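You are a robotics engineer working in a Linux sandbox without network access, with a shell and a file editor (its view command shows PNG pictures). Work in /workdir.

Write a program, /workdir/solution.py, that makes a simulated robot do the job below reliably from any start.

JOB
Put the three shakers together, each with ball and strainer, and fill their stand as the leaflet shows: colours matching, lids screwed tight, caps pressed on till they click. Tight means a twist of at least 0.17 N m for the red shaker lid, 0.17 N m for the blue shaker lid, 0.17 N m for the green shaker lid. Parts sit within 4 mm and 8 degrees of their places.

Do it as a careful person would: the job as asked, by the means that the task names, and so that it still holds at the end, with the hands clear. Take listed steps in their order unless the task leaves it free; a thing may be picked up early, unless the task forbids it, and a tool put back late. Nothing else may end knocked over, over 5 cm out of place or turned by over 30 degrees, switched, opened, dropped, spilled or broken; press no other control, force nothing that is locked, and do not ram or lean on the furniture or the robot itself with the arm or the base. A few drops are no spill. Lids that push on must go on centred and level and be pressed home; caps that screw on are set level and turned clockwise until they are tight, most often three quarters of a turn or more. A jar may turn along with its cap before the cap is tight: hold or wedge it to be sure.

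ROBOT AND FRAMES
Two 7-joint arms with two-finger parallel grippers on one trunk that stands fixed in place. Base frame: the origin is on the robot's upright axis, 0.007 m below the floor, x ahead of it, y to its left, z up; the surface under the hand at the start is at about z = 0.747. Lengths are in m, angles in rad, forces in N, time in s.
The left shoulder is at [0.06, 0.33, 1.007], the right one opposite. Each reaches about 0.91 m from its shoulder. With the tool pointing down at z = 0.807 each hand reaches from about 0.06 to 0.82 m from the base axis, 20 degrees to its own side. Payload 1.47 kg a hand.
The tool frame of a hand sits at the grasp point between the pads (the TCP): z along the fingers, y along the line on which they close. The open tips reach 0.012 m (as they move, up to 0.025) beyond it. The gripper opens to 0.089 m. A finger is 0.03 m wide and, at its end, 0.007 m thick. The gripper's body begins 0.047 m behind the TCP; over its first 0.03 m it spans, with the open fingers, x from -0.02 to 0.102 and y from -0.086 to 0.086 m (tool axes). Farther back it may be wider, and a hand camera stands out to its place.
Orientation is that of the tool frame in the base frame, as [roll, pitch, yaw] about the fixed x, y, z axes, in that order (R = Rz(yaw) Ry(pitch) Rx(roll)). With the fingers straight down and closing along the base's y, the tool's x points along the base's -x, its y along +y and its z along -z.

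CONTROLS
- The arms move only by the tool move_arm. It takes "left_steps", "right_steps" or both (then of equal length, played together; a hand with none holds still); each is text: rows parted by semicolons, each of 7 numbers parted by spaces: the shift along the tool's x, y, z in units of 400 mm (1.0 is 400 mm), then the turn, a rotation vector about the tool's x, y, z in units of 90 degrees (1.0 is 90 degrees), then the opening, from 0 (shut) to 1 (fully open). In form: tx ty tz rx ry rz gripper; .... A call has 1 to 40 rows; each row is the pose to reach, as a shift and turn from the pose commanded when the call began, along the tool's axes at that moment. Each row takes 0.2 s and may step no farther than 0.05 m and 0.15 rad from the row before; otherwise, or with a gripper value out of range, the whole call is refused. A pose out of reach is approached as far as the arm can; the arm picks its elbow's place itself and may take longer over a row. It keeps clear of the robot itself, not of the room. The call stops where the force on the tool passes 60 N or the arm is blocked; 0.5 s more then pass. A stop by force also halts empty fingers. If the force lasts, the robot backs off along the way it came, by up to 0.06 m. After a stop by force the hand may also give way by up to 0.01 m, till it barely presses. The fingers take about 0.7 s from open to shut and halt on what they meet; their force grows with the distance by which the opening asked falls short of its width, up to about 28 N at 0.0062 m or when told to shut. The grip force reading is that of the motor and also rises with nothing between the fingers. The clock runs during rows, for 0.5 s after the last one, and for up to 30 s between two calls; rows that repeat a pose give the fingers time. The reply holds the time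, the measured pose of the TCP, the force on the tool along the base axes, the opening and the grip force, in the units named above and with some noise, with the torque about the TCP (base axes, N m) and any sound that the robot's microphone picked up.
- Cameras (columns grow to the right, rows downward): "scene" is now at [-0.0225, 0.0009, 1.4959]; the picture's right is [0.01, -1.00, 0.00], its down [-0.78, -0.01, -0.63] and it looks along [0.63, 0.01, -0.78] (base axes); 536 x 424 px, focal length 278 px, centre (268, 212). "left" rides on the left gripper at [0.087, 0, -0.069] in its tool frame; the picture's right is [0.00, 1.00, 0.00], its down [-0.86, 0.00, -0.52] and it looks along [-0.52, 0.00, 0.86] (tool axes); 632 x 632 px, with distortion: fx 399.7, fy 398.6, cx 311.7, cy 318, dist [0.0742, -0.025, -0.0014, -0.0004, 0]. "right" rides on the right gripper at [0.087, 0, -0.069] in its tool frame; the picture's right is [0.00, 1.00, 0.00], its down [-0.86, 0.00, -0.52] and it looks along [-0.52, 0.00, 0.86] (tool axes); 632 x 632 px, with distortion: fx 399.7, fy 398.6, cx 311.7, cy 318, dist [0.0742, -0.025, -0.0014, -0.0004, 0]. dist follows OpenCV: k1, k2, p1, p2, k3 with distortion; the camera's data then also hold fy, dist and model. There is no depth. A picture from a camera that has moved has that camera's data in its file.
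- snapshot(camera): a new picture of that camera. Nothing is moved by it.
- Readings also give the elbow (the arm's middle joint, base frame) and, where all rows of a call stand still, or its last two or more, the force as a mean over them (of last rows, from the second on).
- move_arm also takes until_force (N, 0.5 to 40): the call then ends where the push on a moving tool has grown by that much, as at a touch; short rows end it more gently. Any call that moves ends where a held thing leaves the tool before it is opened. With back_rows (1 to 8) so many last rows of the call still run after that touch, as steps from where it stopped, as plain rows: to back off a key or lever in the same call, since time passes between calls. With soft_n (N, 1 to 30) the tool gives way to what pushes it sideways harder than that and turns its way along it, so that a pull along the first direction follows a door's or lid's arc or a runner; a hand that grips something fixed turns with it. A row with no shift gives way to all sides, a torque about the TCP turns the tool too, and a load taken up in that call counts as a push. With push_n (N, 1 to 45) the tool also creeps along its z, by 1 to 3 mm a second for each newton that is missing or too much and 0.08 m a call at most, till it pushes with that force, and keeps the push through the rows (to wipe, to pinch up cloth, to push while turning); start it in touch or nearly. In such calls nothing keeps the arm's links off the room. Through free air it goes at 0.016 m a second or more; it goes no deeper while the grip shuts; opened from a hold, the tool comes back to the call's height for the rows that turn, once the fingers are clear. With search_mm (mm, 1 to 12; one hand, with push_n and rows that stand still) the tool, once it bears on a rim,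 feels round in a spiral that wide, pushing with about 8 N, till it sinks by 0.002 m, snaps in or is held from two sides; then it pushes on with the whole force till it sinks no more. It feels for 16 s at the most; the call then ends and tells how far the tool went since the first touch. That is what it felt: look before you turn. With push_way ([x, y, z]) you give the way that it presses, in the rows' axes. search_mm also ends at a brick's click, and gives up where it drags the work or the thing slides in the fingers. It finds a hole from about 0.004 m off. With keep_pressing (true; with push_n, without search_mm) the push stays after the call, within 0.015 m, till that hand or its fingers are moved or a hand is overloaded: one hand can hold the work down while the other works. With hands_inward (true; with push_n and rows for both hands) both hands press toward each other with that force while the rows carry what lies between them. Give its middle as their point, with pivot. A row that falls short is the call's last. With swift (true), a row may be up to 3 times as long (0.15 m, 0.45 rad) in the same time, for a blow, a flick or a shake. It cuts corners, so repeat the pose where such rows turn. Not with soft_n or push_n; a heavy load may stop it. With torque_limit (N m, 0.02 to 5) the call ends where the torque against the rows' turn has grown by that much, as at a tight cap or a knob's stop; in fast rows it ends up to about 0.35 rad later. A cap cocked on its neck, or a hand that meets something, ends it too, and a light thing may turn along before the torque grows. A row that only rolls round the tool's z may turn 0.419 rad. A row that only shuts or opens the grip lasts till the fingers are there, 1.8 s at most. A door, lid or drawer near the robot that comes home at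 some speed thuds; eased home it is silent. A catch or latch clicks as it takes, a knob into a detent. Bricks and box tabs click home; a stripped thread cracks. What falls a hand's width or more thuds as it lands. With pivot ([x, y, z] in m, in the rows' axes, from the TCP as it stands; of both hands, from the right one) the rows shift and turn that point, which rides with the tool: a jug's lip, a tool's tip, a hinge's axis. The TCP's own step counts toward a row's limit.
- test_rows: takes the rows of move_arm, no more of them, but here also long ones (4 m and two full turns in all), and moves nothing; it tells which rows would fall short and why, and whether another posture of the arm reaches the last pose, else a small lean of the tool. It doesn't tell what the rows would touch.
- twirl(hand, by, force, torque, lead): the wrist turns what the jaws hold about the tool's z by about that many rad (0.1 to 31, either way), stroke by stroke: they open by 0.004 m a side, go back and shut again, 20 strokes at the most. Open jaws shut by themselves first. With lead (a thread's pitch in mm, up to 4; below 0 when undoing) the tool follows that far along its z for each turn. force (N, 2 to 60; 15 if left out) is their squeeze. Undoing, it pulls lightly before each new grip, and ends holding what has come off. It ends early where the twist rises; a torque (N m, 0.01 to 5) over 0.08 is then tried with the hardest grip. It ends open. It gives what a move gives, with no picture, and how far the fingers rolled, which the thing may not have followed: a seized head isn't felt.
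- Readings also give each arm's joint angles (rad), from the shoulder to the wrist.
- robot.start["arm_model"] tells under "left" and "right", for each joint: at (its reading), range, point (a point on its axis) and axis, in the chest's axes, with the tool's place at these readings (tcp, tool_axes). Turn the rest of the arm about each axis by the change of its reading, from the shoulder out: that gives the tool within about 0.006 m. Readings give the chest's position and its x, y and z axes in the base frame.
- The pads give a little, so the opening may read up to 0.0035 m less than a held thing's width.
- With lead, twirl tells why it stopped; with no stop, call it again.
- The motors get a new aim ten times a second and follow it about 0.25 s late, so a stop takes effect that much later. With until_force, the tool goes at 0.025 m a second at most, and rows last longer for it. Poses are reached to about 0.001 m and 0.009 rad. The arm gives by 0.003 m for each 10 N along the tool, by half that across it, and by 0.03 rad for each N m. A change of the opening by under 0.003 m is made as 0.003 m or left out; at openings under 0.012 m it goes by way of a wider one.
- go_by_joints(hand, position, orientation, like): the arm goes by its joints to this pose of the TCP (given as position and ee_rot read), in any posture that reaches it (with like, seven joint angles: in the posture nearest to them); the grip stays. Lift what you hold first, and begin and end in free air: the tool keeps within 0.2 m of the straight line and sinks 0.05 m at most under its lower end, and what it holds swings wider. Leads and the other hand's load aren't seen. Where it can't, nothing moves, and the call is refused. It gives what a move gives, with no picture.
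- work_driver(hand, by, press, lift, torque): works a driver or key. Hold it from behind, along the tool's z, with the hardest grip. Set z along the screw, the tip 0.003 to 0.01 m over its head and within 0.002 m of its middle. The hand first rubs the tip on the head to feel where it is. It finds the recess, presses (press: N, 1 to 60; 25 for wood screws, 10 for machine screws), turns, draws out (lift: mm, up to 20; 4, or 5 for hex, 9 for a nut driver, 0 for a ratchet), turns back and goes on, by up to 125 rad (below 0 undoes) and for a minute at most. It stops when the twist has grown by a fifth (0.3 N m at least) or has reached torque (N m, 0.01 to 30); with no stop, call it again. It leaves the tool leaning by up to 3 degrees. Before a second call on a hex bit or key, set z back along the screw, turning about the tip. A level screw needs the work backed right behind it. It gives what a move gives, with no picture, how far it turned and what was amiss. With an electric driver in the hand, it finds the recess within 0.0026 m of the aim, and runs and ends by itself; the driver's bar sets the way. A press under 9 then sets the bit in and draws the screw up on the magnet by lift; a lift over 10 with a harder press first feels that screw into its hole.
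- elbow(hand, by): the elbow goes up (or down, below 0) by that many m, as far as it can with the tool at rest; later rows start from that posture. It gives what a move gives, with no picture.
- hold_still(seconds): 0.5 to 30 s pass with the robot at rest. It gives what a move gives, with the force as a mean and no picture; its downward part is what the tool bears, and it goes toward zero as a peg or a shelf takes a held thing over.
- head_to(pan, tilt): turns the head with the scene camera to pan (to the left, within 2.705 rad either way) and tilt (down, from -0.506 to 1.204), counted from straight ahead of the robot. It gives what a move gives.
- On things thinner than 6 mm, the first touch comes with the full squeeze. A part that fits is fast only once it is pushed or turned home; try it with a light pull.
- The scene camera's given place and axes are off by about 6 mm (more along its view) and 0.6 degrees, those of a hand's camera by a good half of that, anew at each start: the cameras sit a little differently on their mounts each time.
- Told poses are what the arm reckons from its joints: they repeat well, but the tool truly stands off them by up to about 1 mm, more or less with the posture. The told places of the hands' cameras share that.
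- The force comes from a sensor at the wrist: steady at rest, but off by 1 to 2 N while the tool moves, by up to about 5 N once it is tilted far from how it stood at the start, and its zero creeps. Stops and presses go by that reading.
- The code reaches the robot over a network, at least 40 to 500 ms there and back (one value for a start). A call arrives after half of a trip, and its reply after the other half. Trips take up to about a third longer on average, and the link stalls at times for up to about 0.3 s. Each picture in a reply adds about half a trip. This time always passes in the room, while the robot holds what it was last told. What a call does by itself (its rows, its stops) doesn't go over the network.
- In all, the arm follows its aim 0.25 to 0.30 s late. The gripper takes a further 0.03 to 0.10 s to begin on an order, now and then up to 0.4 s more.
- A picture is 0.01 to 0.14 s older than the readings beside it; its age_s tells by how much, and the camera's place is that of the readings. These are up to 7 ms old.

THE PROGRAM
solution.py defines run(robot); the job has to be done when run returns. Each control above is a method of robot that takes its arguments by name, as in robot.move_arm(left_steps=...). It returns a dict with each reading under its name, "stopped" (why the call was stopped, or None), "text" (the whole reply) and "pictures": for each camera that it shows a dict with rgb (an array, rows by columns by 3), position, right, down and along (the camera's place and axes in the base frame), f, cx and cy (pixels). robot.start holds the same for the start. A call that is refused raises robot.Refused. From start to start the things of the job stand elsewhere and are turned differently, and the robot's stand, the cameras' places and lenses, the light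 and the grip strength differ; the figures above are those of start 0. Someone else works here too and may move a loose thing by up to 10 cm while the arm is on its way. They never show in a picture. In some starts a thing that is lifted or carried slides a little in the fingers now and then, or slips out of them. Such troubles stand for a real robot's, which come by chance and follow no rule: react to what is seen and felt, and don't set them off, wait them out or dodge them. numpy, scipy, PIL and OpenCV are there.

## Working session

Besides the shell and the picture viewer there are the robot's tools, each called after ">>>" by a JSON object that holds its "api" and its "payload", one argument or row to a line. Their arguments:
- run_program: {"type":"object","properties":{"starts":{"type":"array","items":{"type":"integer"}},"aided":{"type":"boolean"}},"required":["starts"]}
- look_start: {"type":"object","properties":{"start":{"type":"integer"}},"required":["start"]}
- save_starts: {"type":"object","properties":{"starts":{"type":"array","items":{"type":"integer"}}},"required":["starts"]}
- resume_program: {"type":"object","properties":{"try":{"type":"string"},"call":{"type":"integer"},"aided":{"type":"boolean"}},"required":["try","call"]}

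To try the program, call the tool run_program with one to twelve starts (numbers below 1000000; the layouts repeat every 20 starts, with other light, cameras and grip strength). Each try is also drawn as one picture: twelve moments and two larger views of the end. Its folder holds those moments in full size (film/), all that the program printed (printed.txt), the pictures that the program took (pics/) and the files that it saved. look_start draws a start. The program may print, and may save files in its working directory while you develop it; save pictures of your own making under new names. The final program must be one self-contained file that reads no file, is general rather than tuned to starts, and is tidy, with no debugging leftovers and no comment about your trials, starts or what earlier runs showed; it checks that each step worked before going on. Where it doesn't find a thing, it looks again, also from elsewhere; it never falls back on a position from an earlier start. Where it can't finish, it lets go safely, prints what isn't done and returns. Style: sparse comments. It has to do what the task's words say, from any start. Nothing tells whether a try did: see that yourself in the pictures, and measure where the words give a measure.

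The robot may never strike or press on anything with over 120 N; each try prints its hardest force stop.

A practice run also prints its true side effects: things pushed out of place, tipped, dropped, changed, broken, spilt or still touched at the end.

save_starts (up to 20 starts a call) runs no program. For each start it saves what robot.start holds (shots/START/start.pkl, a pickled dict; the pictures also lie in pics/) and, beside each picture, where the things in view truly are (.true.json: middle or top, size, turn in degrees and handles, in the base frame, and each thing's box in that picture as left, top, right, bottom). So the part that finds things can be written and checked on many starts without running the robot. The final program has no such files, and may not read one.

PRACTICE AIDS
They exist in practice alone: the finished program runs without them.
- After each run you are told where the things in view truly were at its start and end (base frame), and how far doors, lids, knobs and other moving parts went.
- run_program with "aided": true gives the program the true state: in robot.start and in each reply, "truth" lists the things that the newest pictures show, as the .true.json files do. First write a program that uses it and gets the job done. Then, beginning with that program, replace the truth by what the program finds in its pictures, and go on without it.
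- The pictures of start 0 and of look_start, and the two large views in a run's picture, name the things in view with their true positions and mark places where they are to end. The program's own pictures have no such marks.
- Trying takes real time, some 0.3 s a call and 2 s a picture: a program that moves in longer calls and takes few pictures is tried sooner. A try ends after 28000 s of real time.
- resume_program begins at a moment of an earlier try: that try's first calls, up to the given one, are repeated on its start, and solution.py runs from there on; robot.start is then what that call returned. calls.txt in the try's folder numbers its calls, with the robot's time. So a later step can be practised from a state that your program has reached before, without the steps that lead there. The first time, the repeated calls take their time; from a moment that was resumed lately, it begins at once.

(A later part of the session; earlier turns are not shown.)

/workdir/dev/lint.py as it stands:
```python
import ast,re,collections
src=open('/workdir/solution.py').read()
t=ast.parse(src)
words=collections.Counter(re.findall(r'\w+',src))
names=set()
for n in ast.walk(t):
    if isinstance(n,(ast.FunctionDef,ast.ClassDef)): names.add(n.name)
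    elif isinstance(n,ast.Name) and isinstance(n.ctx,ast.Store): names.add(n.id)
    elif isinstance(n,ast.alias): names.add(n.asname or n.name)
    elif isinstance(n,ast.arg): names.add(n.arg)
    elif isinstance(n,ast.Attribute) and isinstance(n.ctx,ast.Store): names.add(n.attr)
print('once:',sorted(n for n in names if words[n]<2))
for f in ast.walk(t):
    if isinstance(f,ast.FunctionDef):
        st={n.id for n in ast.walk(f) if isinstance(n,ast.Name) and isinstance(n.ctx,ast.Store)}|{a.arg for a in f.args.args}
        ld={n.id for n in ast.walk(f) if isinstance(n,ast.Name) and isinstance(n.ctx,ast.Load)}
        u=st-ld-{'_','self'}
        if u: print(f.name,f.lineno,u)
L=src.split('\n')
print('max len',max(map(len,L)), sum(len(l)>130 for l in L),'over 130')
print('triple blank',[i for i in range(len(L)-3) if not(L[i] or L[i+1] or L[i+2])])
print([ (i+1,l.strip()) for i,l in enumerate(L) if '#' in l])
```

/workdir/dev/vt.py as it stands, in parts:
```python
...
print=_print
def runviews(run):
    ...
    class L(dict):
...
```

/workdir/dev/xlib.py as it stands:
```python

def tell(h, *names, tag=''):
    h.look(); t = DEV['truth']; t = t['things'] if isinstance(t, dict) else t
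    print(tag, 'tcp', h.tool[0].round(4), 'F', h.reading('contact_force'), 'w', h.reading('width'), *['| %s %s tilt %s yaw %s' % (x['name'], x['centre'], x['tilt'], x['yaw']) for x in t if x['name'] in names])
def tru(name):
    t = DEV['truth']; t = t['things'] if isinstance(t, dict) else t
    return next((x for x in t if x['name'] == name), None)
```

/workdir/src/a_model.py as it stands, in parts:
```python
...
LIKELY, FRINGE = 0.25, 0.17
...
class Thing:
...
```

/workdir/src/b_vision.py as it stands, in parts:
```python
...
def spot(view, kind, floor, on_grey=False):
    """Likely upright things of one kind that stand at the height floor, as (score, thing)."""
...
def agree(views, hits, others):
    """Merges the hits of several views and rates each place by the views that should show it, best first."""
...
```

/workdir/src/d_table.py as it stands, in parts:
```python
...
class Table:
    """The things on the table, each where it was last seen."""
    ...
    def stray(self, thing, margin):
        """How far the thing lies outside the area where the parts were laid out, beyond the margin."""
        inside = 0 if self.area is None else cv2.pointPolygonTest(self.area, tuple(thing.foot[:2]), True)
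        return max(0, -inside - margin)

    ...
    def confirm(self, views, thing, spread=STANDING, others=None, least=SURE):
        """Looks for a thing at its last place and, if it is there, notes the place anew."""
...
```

```bash
cat /tmp/d0.txt /tmp/d1.txt; cd /workdir/dev; cat > t62.py <<'E'
"""re-run every logged ball search"""
from vt import *
import re
for d in sorted(glob.glob('/workdir/runs/0[345]*_start*')):
    run=d.split('/')[-1]
    try: lines=[l for l in open(d+'/log.txt') if 'found ball' in l]; L=lines and runviews(run)
    except Exception: continue
    for line in lines[:3]:
        m=re.match(r'   #(\d+) found ball ?(.*)',line.rstrip())
        ks=[k for k in L.meta if k<=int(m[1])][-18:]; V=[L[k] for k in ks]
        T=Table(); T.floor=L.meta[ks[0]]['floor']; T.area=L.area; T.things=[Thing(**t) for t in L.meta[ks[-1]]['things']]
        V0=[L[k] for k in list(L.meta)[:18]]; th0=[Thing(**t) for t in L.meta[list(L.meta)[18]]['things']]
        T.lookalikes=[t for s,t in agree(V0,[h for v in V0 for h in spot(v,'ball',T.floor)],th0) if s>.17 and T.stray(t,FRINGE)]
        known=[t for t in T.things if t.kind!='ball' or (t.bottom<T.floor+.004 and T.confirm(V,t))]
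        R=agree(V,[h for v in V for h in spot(v,'ball',T.floor)],known+T.lookalikes)
        R=sorted([(round(s-LIKELY-T.stray(t,FRINGE),2),t.foot[:2].round(2).tolist()) for s,t in R])[::-1][:2]
        print(run,m[1],R,'| was',m[2][:32],flush=True)
E
OMP_NUM_THREADS=2 timeout 500 python3 t62.py
```

```text
end
051_start141 the ball is not to be seen
end
034_start104 170 [(-0.09, [0.81, 0.1]), (-0.11, [0.82, 0.21])] | was 
034_start104 216 [(-0.12, [0.83, 0.2]), (-0.14, [0.79, 0.01])] | was 0.35 [ 0.617 -0.753  0.764] l0.0
034_start104 267 [(0.36, [0.71, 0.35]), (np.float64(-0.08), [0.82, 0.18])] | was 0.61 [0.708 0.348 0.764] l0.00 y
034_start106 171 [(0.19, [0.48, 0.08]), (-0.13, [0.78, -0.09])] | was 0.44 [0.479 0.079 0.748] l0.00 y
034_start106 223 [(0.26, [0.85, 0.27]), (np.float64(-0.12), [0.79, 0.11])] | was 0.51 [0.853 0.275 0.748] l0.00 y
035_start5 275 [(0.26, [0.54, 0.47]), (np.float64(-0.18), [0.77, -0.01])] | was 0.51 [0.543 0.475 0.762] l0.00 y
035_start7 156 [(0.25, [0.51, 0.16]), (-0.14, [0.93, 0.15])] | was 0.50 [0.506 0.158 0.76 ] l0.00 y
035_start7 213 [(0.14, [0.56, 0.41]), (-0.14, [0.93, 0.15])] | was 0.39 [0.556 0.406 0.76 ] l0.00 y
035_start7 270 [(np.float64(-0.13), [0.65, 0.12]), (-0.14, [0.8, 0.05])] | was 0.40 [0.614 0.158 0.76 ] l0.00 y
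042_start114 151 [(0.36, [0.6, 0.25]), (np.float64(-0.12), [0.75, 0.09])] | was 0.61 [0.603 0.246 0.753] l0.00 y
045_start122 125 [(-0.11, [0.99, 0.11]), (np.float64(-0.15), [0.79, -0.04])] | was 
045_start122 171 [(-0.08, [0.64, -0.71]), (-0.16, [0.33, -0.14])] | was 
045_start122 217 [(0.03, [0.83, 0.29]), (np.float64(-0.15), [0.75, -0.35])] | was 
045_start127 170 [(0.26, [0.46, 0.2]), (np.float64(-0.18), [0.36, -0.07])] | was 0.51 [0.458 0.196 0.76 ] l0.00 y
047_start1 252 [(0.27, [0.4, 0.52]), (np.float64(-0.18), [0.36, -0.07])] | was 0.52 [0.404 0.52  0.765] l0.00 y
047_start2 186 [(0.17, [0.63, 0.03]), (-0.16, [0.77, -0.06])] | was 0.42 [0.63  0.026 0.765] l0.00 y
047_start3 173 [(-0.16, [0.25, -0.08]), (-0.18, [0.24, -0.02])] | was 
047_start3 219 [(-0.15, [0.29, -0.12]), (-0.16, [0.27, -0.11])] | was 
047_start3 265 [(-0.04, [0.75, 0.02]), (np.float64(-0.21), [0.76, 0.15])] | was 
047_start5 186 [(0.42, [0.51, 0.04]), (np.float64(-0.17), [0.28, -0.04])] | was 0.67 [0.513 0.036 0.761] l0.00 y
048_start11 259 [(np.float64(0.0), [0.58, -0.17]), (np.float64(-0.08), [0.58, -0.15])] | was 
048_start11 320 [(-0.09, [0.86, 0.17]), (np.float64(-0.1), [0.74, 0.18])] | was 
048_start15 594 [(0.18, [0.65, -0.09]), (-0.11, [0.84, 0.17])] | was 
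048_start15 767 [(-0.12, [0.84, 0.17]), (np.float64(-0.18), [0.92, 0.23])] | was 
048_start6 299 [(0.13, [0.64, 0.13]), (np.float64(-0.18), [0.78, 0.08])] | was 0.38 [0.642 0.134 0.748] l0.00 y
048_start7 328 [(0.29, [0.45, 0.23]), (np.float64(0.06), [0.48, 0.1])] | was 0.54 [0.454 0.229 0.76 ] l0.00 y
```

```bash
cd /workdir && cat build.sh && ./build.sh final && python3 dev/lint.py; wc solution.py; ls; ls dev | head -150
```

```text
#!/bin/bash
# ./build.sh dev|final|x FILE
cd /workdir
if [ "$1" = final ]; then cat src/*.py | grep -v '#DEV' > solution.py; elif [ "$1" = x ]; then cat src/*.py dev/devlog.py dev/xlib.py $2 > solution.py; else cat src/*.py dev/devlog.py > solution.py; fi
python3 -B -c "import solution" && wc -l solution.py
1805 solution.py
once: ['__str__']
hides 309 {'eye', 'margin'}
outline 312 {'eye'}
max len 120 0 over 130
triple blank []
[(21, '# Round parts are stacks of drums (radius, bottom, top); rings are edges (radius, height) on top,'), (22, '# with a negative radius where the material lies outside.'), (44, '# The leans at which a part comes to rest after a fall, flat or propped on the stand.'), (51, '# Where the stand can be pinched beside its holes, and how the jaws are turned there.'), (57, "# Width between the pads, height of the grip and how far the finger tips reach past the part's axis."), (75, '# The cost of a grip that can carry a fallen part but not right it.'), (82, '# Points inside the wrist and the forearm: how far back from the wrist joint and how far out along its axis.'), (86, '# Height over the rim, shift and lean of a part that dips one side past the rim, is drawn against it and levels out.'), (90, '# How far a fit may shift and turn a thing, and the share of an outline that proves it.'), (99, '# The score that makes a find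 likely; it has to be higher beyond the fringe round the other parts.'), (101, '# Height, radii and least match of the rings by which the white parts are spotted.'), (104, '# Camera places, yaws and tilts from which the left hand looks over the table; the right one mirrors them.'), (590, '# A load may hide nearly all of the stand, which then has the benefit of the doubt.'), (882, '# Each call lands with its own small error, so only a part of the miss belongs to the aim.'), (1573, '# From afar a lying cap looks alike at both ends.')]
 1805 10685 90199 solution.py
build.sh
data
dev
pics
runs
shots
solution.py
src
start0
a.png
an.py
an.sh
b.png
c.png
camt.py
chaos.py
chaos2.py
collect.py
ctx.sh
devlog.py
dry.py
dryall.sh
e.py
e1.py
e2.py
e3.py
e4.py
e40.py
e41.py
e42.py
e43.py
e44.py
e45.py
e5.py
e50.py
e51.py
e6.py
e60.py
e61.py
e62.py
e63.py
e7.py
e8.py
e9.py
exp.py
fall80.pkl
fall81.pkl
fall82.pkl
fall83.pkl
final_044.py
final_051.py
fk.py
layouts.png
layouts.py
lib0.py
lint.py
log.txt
m.png
m0.png
m124.png
m133.png
m25.png
mkres.py
mkx3.sh
mont.py
recal.py
scenes.png
show.py
sl.sh
src_bak1
src_bak2
src_bak3
sub.py
t1.py
t10.py
t11.py
t2.py
t20.py
t21.py
t22.py
t23.py
t24.py
t25.py
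t26.py
t27.py
t3.py
t30.py
t31.py
t32.py
t33.py
t34.py
t35.py
t4.py
t40.py
t41.py
t42.py
t43.py
t5.py
t50.py
t51.py
t52.py
t53.py
t54.py
t55.py
t56.py
t57.py
t58.py
t59.py
t6.py
t60.py
t61.py
t62.py
t7.py
t8.py
t9.py
vt.py
x1.py
x10.py
x2.py
x3.py
x4.py
x5.py
x6.py
x7.py
x8.py
x9.py
xlib.py
```

```bash
cd /workdir/dev && cat dryall.sh && (OMP_NUM_THREADS=1 nohup ./dryall.sh 0 19 > /tmp/dryall.txt 2>&1 &) ; cd /workdir; sed -n 1,520p solution.py
```

```text
#!/bin/bash
cd /workdir/dev; export OMP_NUM_THREADS=1
(python3 dry.py $(seq $1 2 $2) 2>&1 | grep -v '^ ' & python3 dry.py $(seq $(($1+1)) 2 $2) 2>&1 | grep -v '^ '; wait) | sed 's/tilts.*[a-z][a-z][01]\.[0-9]//' | sort -n | cut -c1-150
"""Puts the three shakers together and fills their stand, in the order of the leaflet."""
from collections import Counter
from contextlib import contextmanager, suppress
from dataclasses import dataclass, field, replace
from functools import cache, partial
from itertools import product, takewhile

import cv2
import numpy as np
from scipy.spatial.transform import Rotation

UP = np.array([0.0, 0.0, 1.0])
COLOURS = ("red", "blue", "green")
SIDES = {"left": 1, "right": -1}
OPEN = 0.0887
CAMERA = np.array([0.087, 0.0, -0.069])
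FINGER_EDGES = (((0.0151, 0.0507, 0.0101), (0.0151, 0.0467, 0.0101), 7),
                ((0.011, 0.04444, 0.0102), (-0.011, 0.04444, 0.0102), 13),
                ((-0.0148, 0.0446, 0.006), (-0.0148, 0.0446, -0.02), 13))

# Round parts are stacks of drums (radius, bottom, top); rings are edges (radius, height) on top,
# with a negative radius where the material lies outside.
DRUMS = {
    "cup": ((0.024, 0.0, 0.141), (0.02625, 0.141, 0.155)),
    "ball": ((0.0172, 0.0, 0.0344),),
    "strainer": ((0.0225, 0.0, 0.003), (0.006, 0.003, 0.021)),
    "lid": ((0.0298, 0.0, 0.026), (0.0095, 0.026, 0.042)),
    "cap": ((0.0131, 0.0, 0.018),),
    "tub": ((0.026, 0.0, 0.068), (0.027, 0.068, 0.084)),
    "loose shaker": ((0.024, 0.0, 0.148), (0.0298, 0.148, 0.174), (0.0095, 0.174, 0.19)),
    "shaker": ((0.024, 0.0, 0.142), (0.0298, 0.142, 0.168), (0.0095, 0.168, 0.184)),
    "capped shaker": ((0.024, 0.0, 0.142), (0.0298, 0.142, 0.168), (0.0131, 0.168, 0.188)),
}
RINGS = {
    "cup": ((-0.0235, 0.155), (-0.0212, 0.142), (0.0212, 0.004)),
    "strainer": ((-0.01965, 0.003),),
    "lid": ((-0.0077, 0.042),),
    "loose shaker": ((-0.0077, 0.19),),
    "shaker": ((-0.0077, 0.184),),
    "tub": ((0.027, 0.084),),
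}
UNDER_RINGS = {"strainer": -0.01965, "lid": -0.0273, "cap": -0.0105, "tub": 0.026}
TUB_BAND = ((0.026, 0.04, -1), (0.027, 0.068, 1))
# The leans at which a part comes to rest after a fall, flat or propped on the stand.
RESTS = {"cup": (1.56, 1.3, 1.8), "strainer": (0, 2.35, 3.14), "lid": (0, 1.57, 2.49, 3.14), "cap": (0, 1.57, 3.14),
         "tub": (1.56, 1.05, 3.14), "loose shaker": (1.53,), "shaker": (1.53, 1.3, 1.8)}
BOXES = {"stand": (0.178, 0.045, 0.032), "leaflet": (0.212, 0.15, 0.26)}
LEAFLET_LEAN = 1.047
HOLES = {"red": (-0.135, 0.0253), "blue": (-0.045, 0.0253), "green": (0.045, 0.0253), "white": (0.135, 0.0273)}
HOLE_FLOOR = 0.008
# Where the stand can be pinched beside its holes, and how the jaws are turned there.
WALLS = [(x, y, 0.0) for x, _ in HOLES.values() for y in (0.033, -0.033)] + [(0.168, 0.0, np.pi / 2)]
BORE, BEVEL = 0.0215, 0.002
FILLING = ("ball", "strainer", "lid", "cap")
STAGES = ("cup", "cup", "cup", "loose shaker", "capped shaker")

# Width between the pads, height of the grip and how far the finger tips reach past the part's axis.
GRIPS = {
    "cup": (0.0515, 0.147, 0.02),
    "ball": (0.0344, 0.0, 0.012),
    "strainer": (0.0121, 0.0, 0.012),
    "lid": (0.0593, 0.017, 0.012),
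    "cap": (0.0267, 0.014, 0.012),
    "tub": (0.054, 0.076, 0.018),
    "loose shaker": (0.0593, 0.162, 0.018),
    "shaker": (0.0593, 0.156, 0.018),
    "stand": (0.024, 0.026, 0.012),
}
RIM_GRIP = (0.045, 0.0015, 0.008)
SIDE_GRIP = (0.0471, 0.08, 0.016)
SCREW_GRIP = (0.0593, 0.156, 0.011)
SEATS = {"ball": 0.154, "strainer": 0.142, "lid": 0.148, "cap": 0.172}
TILTS = (0.0, 0.2, -0.25, 0.4, 0.6, 0.8, 1.0, 1.2)
MID_TILT = 0.35
# The cost of a grip that can carry a fallen part but not right it.
AWKWARD = 6.0
MOST_TILT = {"cup": 1.2, "ball": 1.0, "strainer": 0.8, "lid": 0.8, "cap": 0.6, "tub": 1.0,
             "loose shaker": 1.0, "shaker": 1.0}
GAPE, LET_GO, WALL_GAPE = 0.024, 0.012, 0.046
PITCH, TIGHT = 0.004, 0.4
FINGER_ROOM, LINK_RADIUS = 0.0055, 0.042
# Points inside the wrist and the forearm: how far back from the wrist joint and how far out along its axis.
FOREARM = np.array([(0, -0.025), (0, 0.055), (0.06, 0.055), (0.11, 0.03), (0.15, 0), (0.22, 0), (0.3, 0)])
HOVER = 0.045
NUDGES = ((0, 0), (0, 0), (0.0018, 0), (-0.0018, 0), (0, 0.0015), (0, -0.0015))
# Height over the rim, shift and lean of a part that dips one side past the rim, is drawn against it and levels out.
HOOK = ((0.009, -0.003, 0.15), (0.0015, -0.003, 0.15), (0.0015, 0.002, 0.15), (-0.003, 0.002, 0.0), (-0.003, 0.0, 0.0))
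REST = (0.0, -0.68, -0.38, 2.2, -0.24, 1.59, -0.34)

# How far a fit may shift and turn a thing, and the share of an outline that proves it.
STANDING = (0.01, 0.01, 0.001, 0, 0, 0)
TURNING = (0.01, 0.01, 0, 0, 0, 0.1)
SLIDING = (0.003, 0, 0.003, 0, 0.1, 0)
FREE = (0.003, 0.003, 0.003, 0.1, 0.1, 0)
TUMBLING = (0.01, 0.01, 0.002, 0.03, 0.03, 0.3)
HALF_TURN = np.array([0, 0, 0, 0, 0, np.pi])
SURE = 0.35
SIGHT = 0.36
# The score that makes a find likely; it has to be higher beyond the fringe round the other parts.
LIKELY, FRINGE = 0.25, 0.17
# Height, radii and least match of the rings by which the white parts are spotted.
RING_PATTERNS = {"strainer": (0.003, (0.0225, -0.0195, 0.0135, -0.011), 0.3), "tub": (0.084, (0.027,), 0.42)}

# Camera places, yaws and tilts from which the left hand looks over the table; the right one mirrors them.
SURVEY = ((0.38, 0.42, 1.15, 0, 0.54), (0.58, 0.44, 1.15, 0, 0.54), (0.77, 0.4, 1.16, 0, 0.65),
          (0.76, 0.13, 1.16, -0.2, 0.65), (0.56, 0.12, 1.15, -0.2, 0.54), (0.38, 0.13, 1.15, -0.2, 0.54),
          (0.5, 0.08, 1.13, -1.9, 0.3), (0.6, 0.3, 1.11, 1.2, 0.25), (0.58, 0.28, 1.33, 0, 0.6))


class Trouble(Exception):
    """A step went wrong; it may be tried again after a new look over the table."""


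class Replan(Trouble):
    """All places are still known, but the step has to be planned again."""


def unit(v):
    return v / np.maximum(np.linalg.norm(v, axis=-1, keepdims=True), 1e-12)


def turn(rotvec):
    return cv2.Rodrigues(np.asarray(rotvec, float))[0]


def rotvec_of(axes):
    return Rotation.from_matrix(axes).as_rotvec()


def gap(a, b):
    return float(np.hypot(a[0] - b[0], a[1] - b[1]))


def wrap(angle):
    return (angle + np.pi) % (2 * np.pi) - np.pi


def circle(radius, z, start=0.0, end=2 * np.pi, n=49):
    a = np.linspace(start, end, n)
    return np.stack([abs(radius) * np.cos(a), radius * np.sin(a), np.full(n, z)], -1)


def corners(xs, ys, zs):
    return np.array([(x, y, z) for x in xs for y in ys for z in zs])


def tip_length(width):
    """How far the finger tips stand beyond the TCP at this opening."""
    return np.sqrt(0.055 ** 2 - (width / 2 - 0.0089) ** 2) - 0.030


@dataclass(eq=False)
class Thing:
    kind: str
    colour: str
    foot: np.ndarray
    axes: np.ndarray = field(default_factory=lambda: np.eye(3))
    contents: tuple = ()
    fast: bool = False
    shaken: bool = False
    misses: int = 0

    def __str__(self):
        return f"{self.colour} {self.kind}" if self.colour in COLOURS else self.kind

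    @property
    def height(self):
        return BOXES[self.kind][2] if self.kind in BOXES else DRUMS[self.kind][-1][2]

    @property
    def radius(self):
        return np.hypot(*BOXES[self.kind][:2]) if self.kind in BOXES else max(d[0] for d in DRUMS[self.kind])

    @property
    def lean(self):
        return np.arccos(np.clip(self.axes[2, 2], -1, 1))

    @property
    def fallen(self):
        return self.lean > 0.4

    @property
    def grip(self):
        return RIM_GRIP if self.kind == "strainer" and self.fallen else GRIPS[self.kind]

    @property
    def middle(self):
        return self.at(self.height / 2)

    @property
    def bottom(self):
        drums = DRUMS.get(self.kind, ((0, 0, 0),))
        sine, cosine = np.hypot(*self.axes[2, :2]), self.axes[2, 2]
        return self.foot[2] + min(z * cosine - r * sine for r, *ends in drums for z in ends)

    def at(self, height):
        return self.foot + height * self.axes[:, 2]

    def world(self, points):
        return points @ self.axes.T + self.foot

    def local(self, points):
        return (points - self.foot) @ self.axes

    def shifted(self, by):
        return replace(self, foot=self.foot + by)

    def moved(self, step):
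        """The thing shifted by step[:3] and turned about its middle by step[3:]."""
        axes = turn(step[3:]) @ self.axes
        return replace(self, foot=self.middle + step[:3] - axes[:, 2] * self.height / 2, axes=axes)

    def put(self, like):
        self.foot, self.axes = like.foot, like.axes

    def skin(self):
        """Points all over the thing, from the top down."""
        if self.kind in BOXES:
            a, b, h = BOXES[self.kind]
            levels = np.linspace(h, 0, 2 + int(h / 0.02))
            return self.world(corners(np.linspace(-a, a, 19), np.linspace(-b, b, 6), levels))
        return self.world(np.vstack([circle(r, z, n=11) for r, z0, z1 in DRUMS[self.kind][::-1]
                                     for z in np.linspace(z1, z0, 2 + int((z1 - z0) / 0.03))]))

    def distance(self, points):
        q = self.local(points)
        if self.kind in BOXES:
            a, b, h = BOXES[self.kind]
            parts = [np.abs(q - UP * h / 2) - (a, b, h / 2)]
        elif self.kind == "ball":
            return np.linalg.norm(points - self.middle, axis=-1) - self.radius
        else:
            out = np.hypot(q[..., 0], q[..., 1])
            parts = [np.stack([out - r, np.abs(q[..., 2] - (z0 + z1) / 2) - (z1 - z0) / 2], -1)
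                     for r, z0, z1 in DRUMS[self.kind]]
        return np.min([np.linalg.norm(np.maximum(d, 0), axis=-1) + np.minimum(d.max(-1), 0) for d in parts], axis=0)

    def hides(self, points, eye, margin):
        """Which of the points lie behind this thing, seen from the eye."""
        hidden = np.zeros(len(points), bool)
        q = self.local(points)
        way = self.local(eye) - q
        if self.kind in BOXES:
            a, b, h = BOXES[self.kind]
            walls = np.array([(-a, -b, 0), (a, b, h)]) + [[-margin], [margin]]
            t0, t1 = np.sort((walls[:, None] - q) / (way + 1e-12), axis=0)
            return np.maximum(t0.max(1), 0) < np.minimum(t1.min(1), 1)
        rise = np.where(np.abs(way[:, 2]) < 1e-9, 1e-9, way[:, 2])
        nearest = -(q[:, :2] * way[:, :2]).sum(1) / ((way[:, :2] ** 2).sum(1) + 1e-12)
        for r, z0, z1 in DRUMS.get(self.kind, ()):
            t0, t1 = np.clip(np.sort([(z0 - margin - q[:, 2]) / rise, (z1 + margin - q[:, 2]) / rise], axis=0), 0, 1)
            closest = q[:, :2] + np.clip(nearest, t0, t1)[:, None] * way[:, :2]
            hidden |= (t1 > t0) & (np.linalg.norm(closest, axis=1) < r + margin)
        if self.kind == "cup":
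            at_mouth = q + way * ((self.height - q[:, 2]) / rise)[:, None]
            hidden &= np.maximum(np.hypot(*at_mouth.T[:2]), np.hypot(*q.T[:2])) > BORE
        return hidden

    def outline(self, eye):
        """Lines (points in the thing's frame, ink) that run anticlockwise round the ink."""
        eye = self.local(eye)
        if self.kind in BOXES:
            a, b, h = BOXES[self.kind]
            ends = [(a, b, h), (-a, b, h), (-a, -b, h), (a, -b, h)]
            lines = [(np.linspace(ends[i - 1], ends[i], 30), self.colour) for i in range(4)]
            if self.kind == "leaflet":
                return lines
            shows = (eye[0] < a, eye[1] < b, eye[0] > -a, eye[1] > -b)
            rims = [(circle(-r, h) + (x, 0, 0), "white") for x, r in HOLES.values()]
            return [line for line, shown in zip(lines, shows) if shown] + rims
        if self.kind == "ball":
            way = eye - UP * self.radius
            sine = self.radius / np.linalg.norm(way)
            across = unit(np.cross(way, (0.6, 0.8, 0.0)))
            frame = np.array([across, np.cross(unit(way), across), unit(way)])
            return [(self.radius * (circle(np.sqrt(1 - sine ** 2), sine) @ frame + UP), "wire")]
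        facing, away = np.arctan2(eye[1], eye[0]), np.hypot(eye[0], eye[1])
        lines = [circle(r, z) for r, z in RINGS.get(self.kind, ())[:3 - len(self.contents)] if eye[2] > z + 0.01]
        from_below = unit(eye)[2] < -0.25 and self.kind in UNDER_RINGS
        under = [(circle(-UNDER_RINGS[self.kind], 0), "white")] if from_below else []
        drums = () if self.kind == "tub" and self.lean < 0.5 else DRUMS[self.kind]
        if self.kind == "tub":
            lines += [circle(r, z, facing - way, facing + way, 21) for r, z, way in TUB_BAND]
        for i, (r, z0, z1) in enumerate(drums):
            if r < self.radius / 2 and not (self.fallen and abs(unit(eye)[2]) < 0.4):
                continue
            half = np.arccos(min(1.0, r / max(away, 1e-9)))
            near, far = (facing - half, facing + half), (facing + half, facing + 2 * np.pi - half)
            top = circle(r, z1, *(far if eye[2] > z1 else near[::-1]), n=33)
            bottom = circle(r, z0, *far[::-1], n=33) if eye[2] < z0 else circle(r, z0, *near, n=21)
            if r == DRUMS["lid"][0][0]:
                outward = unit(top * (1, 1, 0))
                hidden = np.clip(0.5 - 3 * (unit(eye - top) * (outward + UP)).sum(1), 0, 1)
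                top += BEVEL * (UP - outward) * hidden[:, None]
            if (i + 1 == len(drums) or drums[i + 1][0] < r) and (half > 0.3 or eye[2] > z1):
                lines.append(top)
            if half > 0.3:
                n = 3 + int((z1 - z0) / 0.008)
                lines += [np.linspace(top[-1], bottom[0], n), np.linspace(bottom[-1], top[0], n)]
            if i == 0 and (half > 0.3 or eye[2] < z0):
                lines.append(bottom)
        return [(line, self.colour) for line in lines] + under


class Fingers(Thing):
    """A hand's own open fingers, at the pose of its tool."""
    height = 0.0

    def hides(self, points, eye, margin):
        return np.zeros(len(points), bool)

    def outline(self, eye):
        lines = [np.linspace(a, b, n) for a, b, n in FINGER_EDGES]
        return [(line, "black") for line in lines] + [(line[::-1] * (1, -1, 1), "black") for line in lines]

class Camera:
    """What has been learnt about a camera: its shift and turn on the mount, and its colour cast."""

    def __init__(self):
        self.mount = np.zeros(6)
        self.gains = np.ones(3, np.float32)


class View:
    def __init__(self, picture, camera, tool=None, width=OPEN):
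        self.picture, self.camera, self.tool, self.width = picture, camera, tool, width
        self.told_axes = Rotation.from_matrix(np.array([picture[k] for k in ("right", "down", "along")]).T).as_matrix()
        self.told_eye = np.array(picture["position"], float)
        self.inks = {}
        self.clear = self.finger_mask()

    @property
    def eye(self):
        return self.told_eye + self.told_axes @ self.camera.mount[:3]

    def project(self, points, nudge=0.0):
        pic, mount = self.picture, self.camera.mount + nudge
        q = ((points - self.told_eye) @ self.told_axes - mount[:3]) @ turn(mount[3:])
        depth = np.maximum(q[..., 2], np.hypot(q[..., 0], q[..., 1]) / 1.7)
        x, y = q[..., 0] / depth, q[..., 1] / depth
        k1, k2, p1, p2, k3 = pic.get("dist", (0, 0, 0, 0, 0))
        rr = x * x + y * y
        edge = np.minimum(rr, 1.5)
        k = 1 + edge * (k1 + edge * (k2 + edge * k3))
        u = pic["cx"] + pic["f"] * (x * k + 2 * p1 * x * y + p2 * (rr + 2 * x * x))
        v = pic["cy"] + pic.get("fy", pic["f"]) * (y * k + p1 * (rr + 2 * y * y) + 2 * p2 * x * y)
        return np.stack([u, v], -1)

    def finger_mask(self):
        mask = np.ones(self.picture["rgb"].shape[:2], np.uint8)
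        if self.tool is not None:
            place, axes = self.tool
            y, z = self.width / 2, tip_length(self.width)
            pad = corners((-0.0155, 0.0155), (y, y + 0.008), (z, z - 0.05))
            back = corners((-0.0155, 0.0155), (y, y + 0.014), (z - 0.014, z - 0.05))
            link = np.vstack([corners((-0.013, 0.013), (y, y + 0.02), (z - 0.041, z - 0.07)),
                              corners((-0.013, 0.013), (y + 0.047,), (z - 0.065, z - 0.09))])
            for side in (1, -1):
                for block in (pad, back, link):
                    hull = cv2.convexHull(self.project(block * (1, side, 1) @ axes.T + place).astype(np.int32))
                    cv2.fillConvexPoly(mask, hull, 0)
        margin = 7 if self.camera.mount.any() or self.tool is None else 31
        return cv2.erode(mask, np.ones((margin, margin), np.uint8)).astype(np.float32)

    def ink(self, name):
        """A picture that is high on things of the named colour."""
        if name not in self.inks:
            smooth = cv2.GaussianBlur(self.picture["rgb"].astype(np.float32), (0, 0), 0.8)
            r, g, b = cv2.split(smooth * self.camera.gains)
            formulas = {"red": lambda: np.minimum(r - 2 * g + b, r - np.maximum(g, b)),
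                        "green": lambda: g - np.maximum(r, b),
                        "blue": lambda: b - np.maximum(r, g),
                        "wood": lambda: np.minimum(r - b, 3 * np.minimum(g - b, r - g)),
                        "tint": lambda: np.ptp([r, g, b], axis=0),
                        "pale": lambda: np.maximum(1.5 * (np.minimum(r, b) - np.median(g[self.clear > 0])), r - g),
                        "mesh": lambda: 2 * ripple((r + g + b) / 3, 4),
                        "black": lambda: 400 - (r + g + b) / 3,
                        "white": lambda: (r + g + b) / 3}
            self.inks[name] = np.maximum(formulas[name](), 0)
        return self.inks[name]

    def pixel_size(self, point):
        return np.linalg.norm(point - self.eye) / self.picture["f"]


def sample(image, pixels):
    pixels = pixels.astype(np.float32).reshape(len(pixels), -1, 2)
    return cv2.remap(image, pixels[..., 0], pixels[..., 1], cv2.INTER_LINEAR)


def disc(radius):
    size = 2 * int(round(radius)) + 1
    return cv2.getStructuringElement(cv2.MORPH_ELLIPSE, (size, size))


def ripple(grey, radius):
    """How much the brightness swings within fine patterns."""
    return cv2.morphologyEx(grey, cv2.MORPH_CLOSE, disc(radius)) - cv2.morphologyEx(grey, cv2.MORPH_OPEN, disc(radius))


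class Plan:
    """A view drawn onto a level plane, as if seen from straight above."""

    def __init__(self, view, z, centre, half, step=0.001, stretch=np.eye(2)):
        self.view, self.z, self.step, self.stretch = view, z, step, stretch
        self.origin = np.array(centre[:2]) - stretch @ (half, half)
        grid = np.mgrid[:int(2 * half / step), :int(2 * half / step)].T @ (step * stretch) + self.origin
        self.points = np.dstack([grid, np.full(grid.shape[:2], z)])
        self.pixels = view.project(self.points)
        self.clear = sample(view.clear, self.pixels) > 0.99
        self.light = self.ink("white")

    def ink(self, name):
        return sample(self.view.ink(name), self.pixels)

    def share(self, name):
        return self.ink(name) / (self.light + 6) * self.clear

    def point(self, cell):
        return np.array([*(self.origin + self.stretch @ cell * self.step), self.z])

    def centre(self, cells):
        return self.point(np.argwhere(cells).mean(0)[::-1])

    def shadow(self, thing):
        """The cells that the thing covers."""
        mask, eye = np.zeros(self.clear.shape, np.uint8), self.view.eye
        for r, z0, z1 in DRUMS[thing.kind]:
            way = thing.world(np.vstack([circle(r, z0, n=25), circle(r, z1, n=25)])) - eye
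            cells = (eye[:2] + way[:, :2] * (self.z - eye[2]) / np.minimum(way[:, 2:], -0.01) - self.origin) / self.step
            cv2.fillConvexPoly(mask, cv2.convexHull(np.round(cells).astype(np.int32)), 1)
        return (mask > 0) & self.clear

    def ring_match(self, radii):
        """How well each cell does as the centre of rings that are bright inside (outside, if negative)."""
        log = np.log(self.light + 8)
        slope = np.dstack([cv2.Sobel(log, -1, 1, 0), cv2.Sobel(log, -1, 0, 1)]) / 8
        slope *= (cv2.erode(self.clear.astype(np.uint8), disc(2)) / (np.linalg.norm(slope, axis=2) + 0.025))[..., None]
        n = int(max(np.abs(radii)) / self.step) + 3
        way = np.mgrid[-n:n + 1, -n:n + 1].T
        bands = sum(np.sign(r) * np.exp(-(np.linalg.norm(way, axis=2) - abs(r) / self.step) ** 2) for r in radii)
        kernel = -unit(way) * (bands / np.abs(bands).sum())[..., None]
        return sum(cv2.filter2D(slope[..., i], -1, kernel[..., i]) for i in (0, 1))

    def peaks(self, score, least, apart=0.015):
        best = cv2.dilate(score, np.ones((2 * int(apart / self.step) + 1,) * 2, np.uint8))
        return [(float(score[r, c]), self.point((c, r))) for r, c in np.argwhere((score >= best) & (score > least))]


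def spot_coloured(plan, colour, kinds):
    """Things of one colour, told apart by how their silhouettes cover the coloured patches."""
    share, found = plan.share(colour), []
    masks = [cv2.morphologyEx(np.uint8(share > least), cv2.MORPH_OPEN, disc(2)) for least in (0.14, 0.24, 0.36)]
    for contour in (c for mask in masks for c in cv2.findContours(mask, cv2.RETR_EXTERNAL, cv2.CHAIN_APPROX_SIMPLE)[0]):
        if cv2.contourArea(contour) * plan.step ** 2 < 3e-4:
            continue
        patch = cv2.drawContours(np.zeros_like(masks[0]), [contour], -1, 1, -1) > 0
        centre = plan.centre(patch)
        tried = []
        for kind in kinds:
            thing = Thing(kind, colour, centre)
            scale = 1 - thing.height / 2 / (plan.view.eye[2] - plan.z)
            thing.foot = centre + (1 - scale) * (plan.view.eye - centre) * (1, 1, 0)
            for _ in range(4):
                shadow = plan.shadow(thing)
                if not 0.4 < shadow.sum() / patch.sum() < 2.5:
                    break
                tried.append(((shadow & patch).sum() / (shadow | patch).sum(), thing))
                thing = replace(thing, foot=thing.foot + scale * (centre - plan.centre(shadow)))
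        score, thing = max(tried, key=lambda t: t[0], default=(0, None))
        if score > 0.7:
            found.append((score, thing))
    return [(score, thing) for score, thing in found
            if not any(s > score and gap(t.foot, thing.foot) < 0.03 for s, t in found)]


def spot_balls(view, floor, centre, half, on_grey=False):
    """Round patches of fine bright wire with plain table around them."""
    radius = DRUMS["ball"][0][0]
    slope = (centre[:2] - view.eye[:2]) / (view.eye[2] - floor - radius)
    stretch = np.eye(2) + np.outer(unit(slope), unit(slope)) * (np.sqrt(1 + slope @ slope) - 1)
    plan = Plan(view, floor + radius, centre, half, stretch=stretch)
    grey, clear = np.clip(plan.light, 0, 255).astype(np.uint8), cv2.erode(plan.clear.astype(np.uint8), disc(1))
    ground = cv2.medianBlur(grey, 45) + np.float32(10)
    busy = np.where(clear, np.clip(ripple(grey, 3) / ground / 0.13 - 0.35, 0, 1), np.float32(0.4))
    glint = cv2.morphologyEx(grey, cv2.MORPH_TOPHAT, disc(3)) / ground * (grey + np.float32(10) > 1.04 * ground) * clear
    out = np.linalg.norm(np.mgrid[-26:27, -26:27], axis=0) * plan.step
    inside, around = (out < radius) * (0.3 + out / radius), (out > radius + 0.002) & (out < radius + 0.009)
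    score = cv2.filter2D(busy, -1, inside / inside.sum() - around / around.sum())
    score *= np.minimum(cv2.blur((glint > 0.06).astype(np.float32), (31, 31)) / 0.06, 1)
    score *= ground < 1.55 * np.percentile(view.ink("white")[::4, ::4], 75)
    if on_grey:
        score *= cv2.blur(np.float32(plan.share("tint") > 0.16), (101, 101)) < 0.45
    return [(s, Thing("ball", "wire", p - UP * radius)) for s, p in plan.peaks(score, 0.25)]


def spot(view, kind, floor, on_grey=False):
    """Likely upright things of one kind that stand at the height floor, as (score, thing)."""
    if kind == "ball":
        return spot_balls(view, floor, view.eye, SIGHT, on_grey)
    if kind in RING_PATTERNS:
        z, radii, least = RING_PATTERNS[kind]
        plan = Plan(view, floor + z, view.eye, SIGHT)
        return [(s, Thing(kind, "white", p - UP * z)) for s, p in plan.peaks(plan.ring_match(radii), least)]
    plan = Plan(view, floor, view.eye, 0.46, 0.0015)
    kinds = ("cap", "lid", kind)
    return [hit for colour in COLOURS for hit in spot_coloured(plan, colour, kinds)]


@dataclass
class Edges:
    """Points of a thing's outline, with the edge that the picture shows near each."""
    view: View
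    points: np.ndarray
    normals: np.ndarray
    targets: np.ndarray
    looked: int

    def errors(self, thing, nudge=0.0):
        return ((self.view.project(thing.world(self.points), nudge) - self.targets) * self.normals).sum(1)
```

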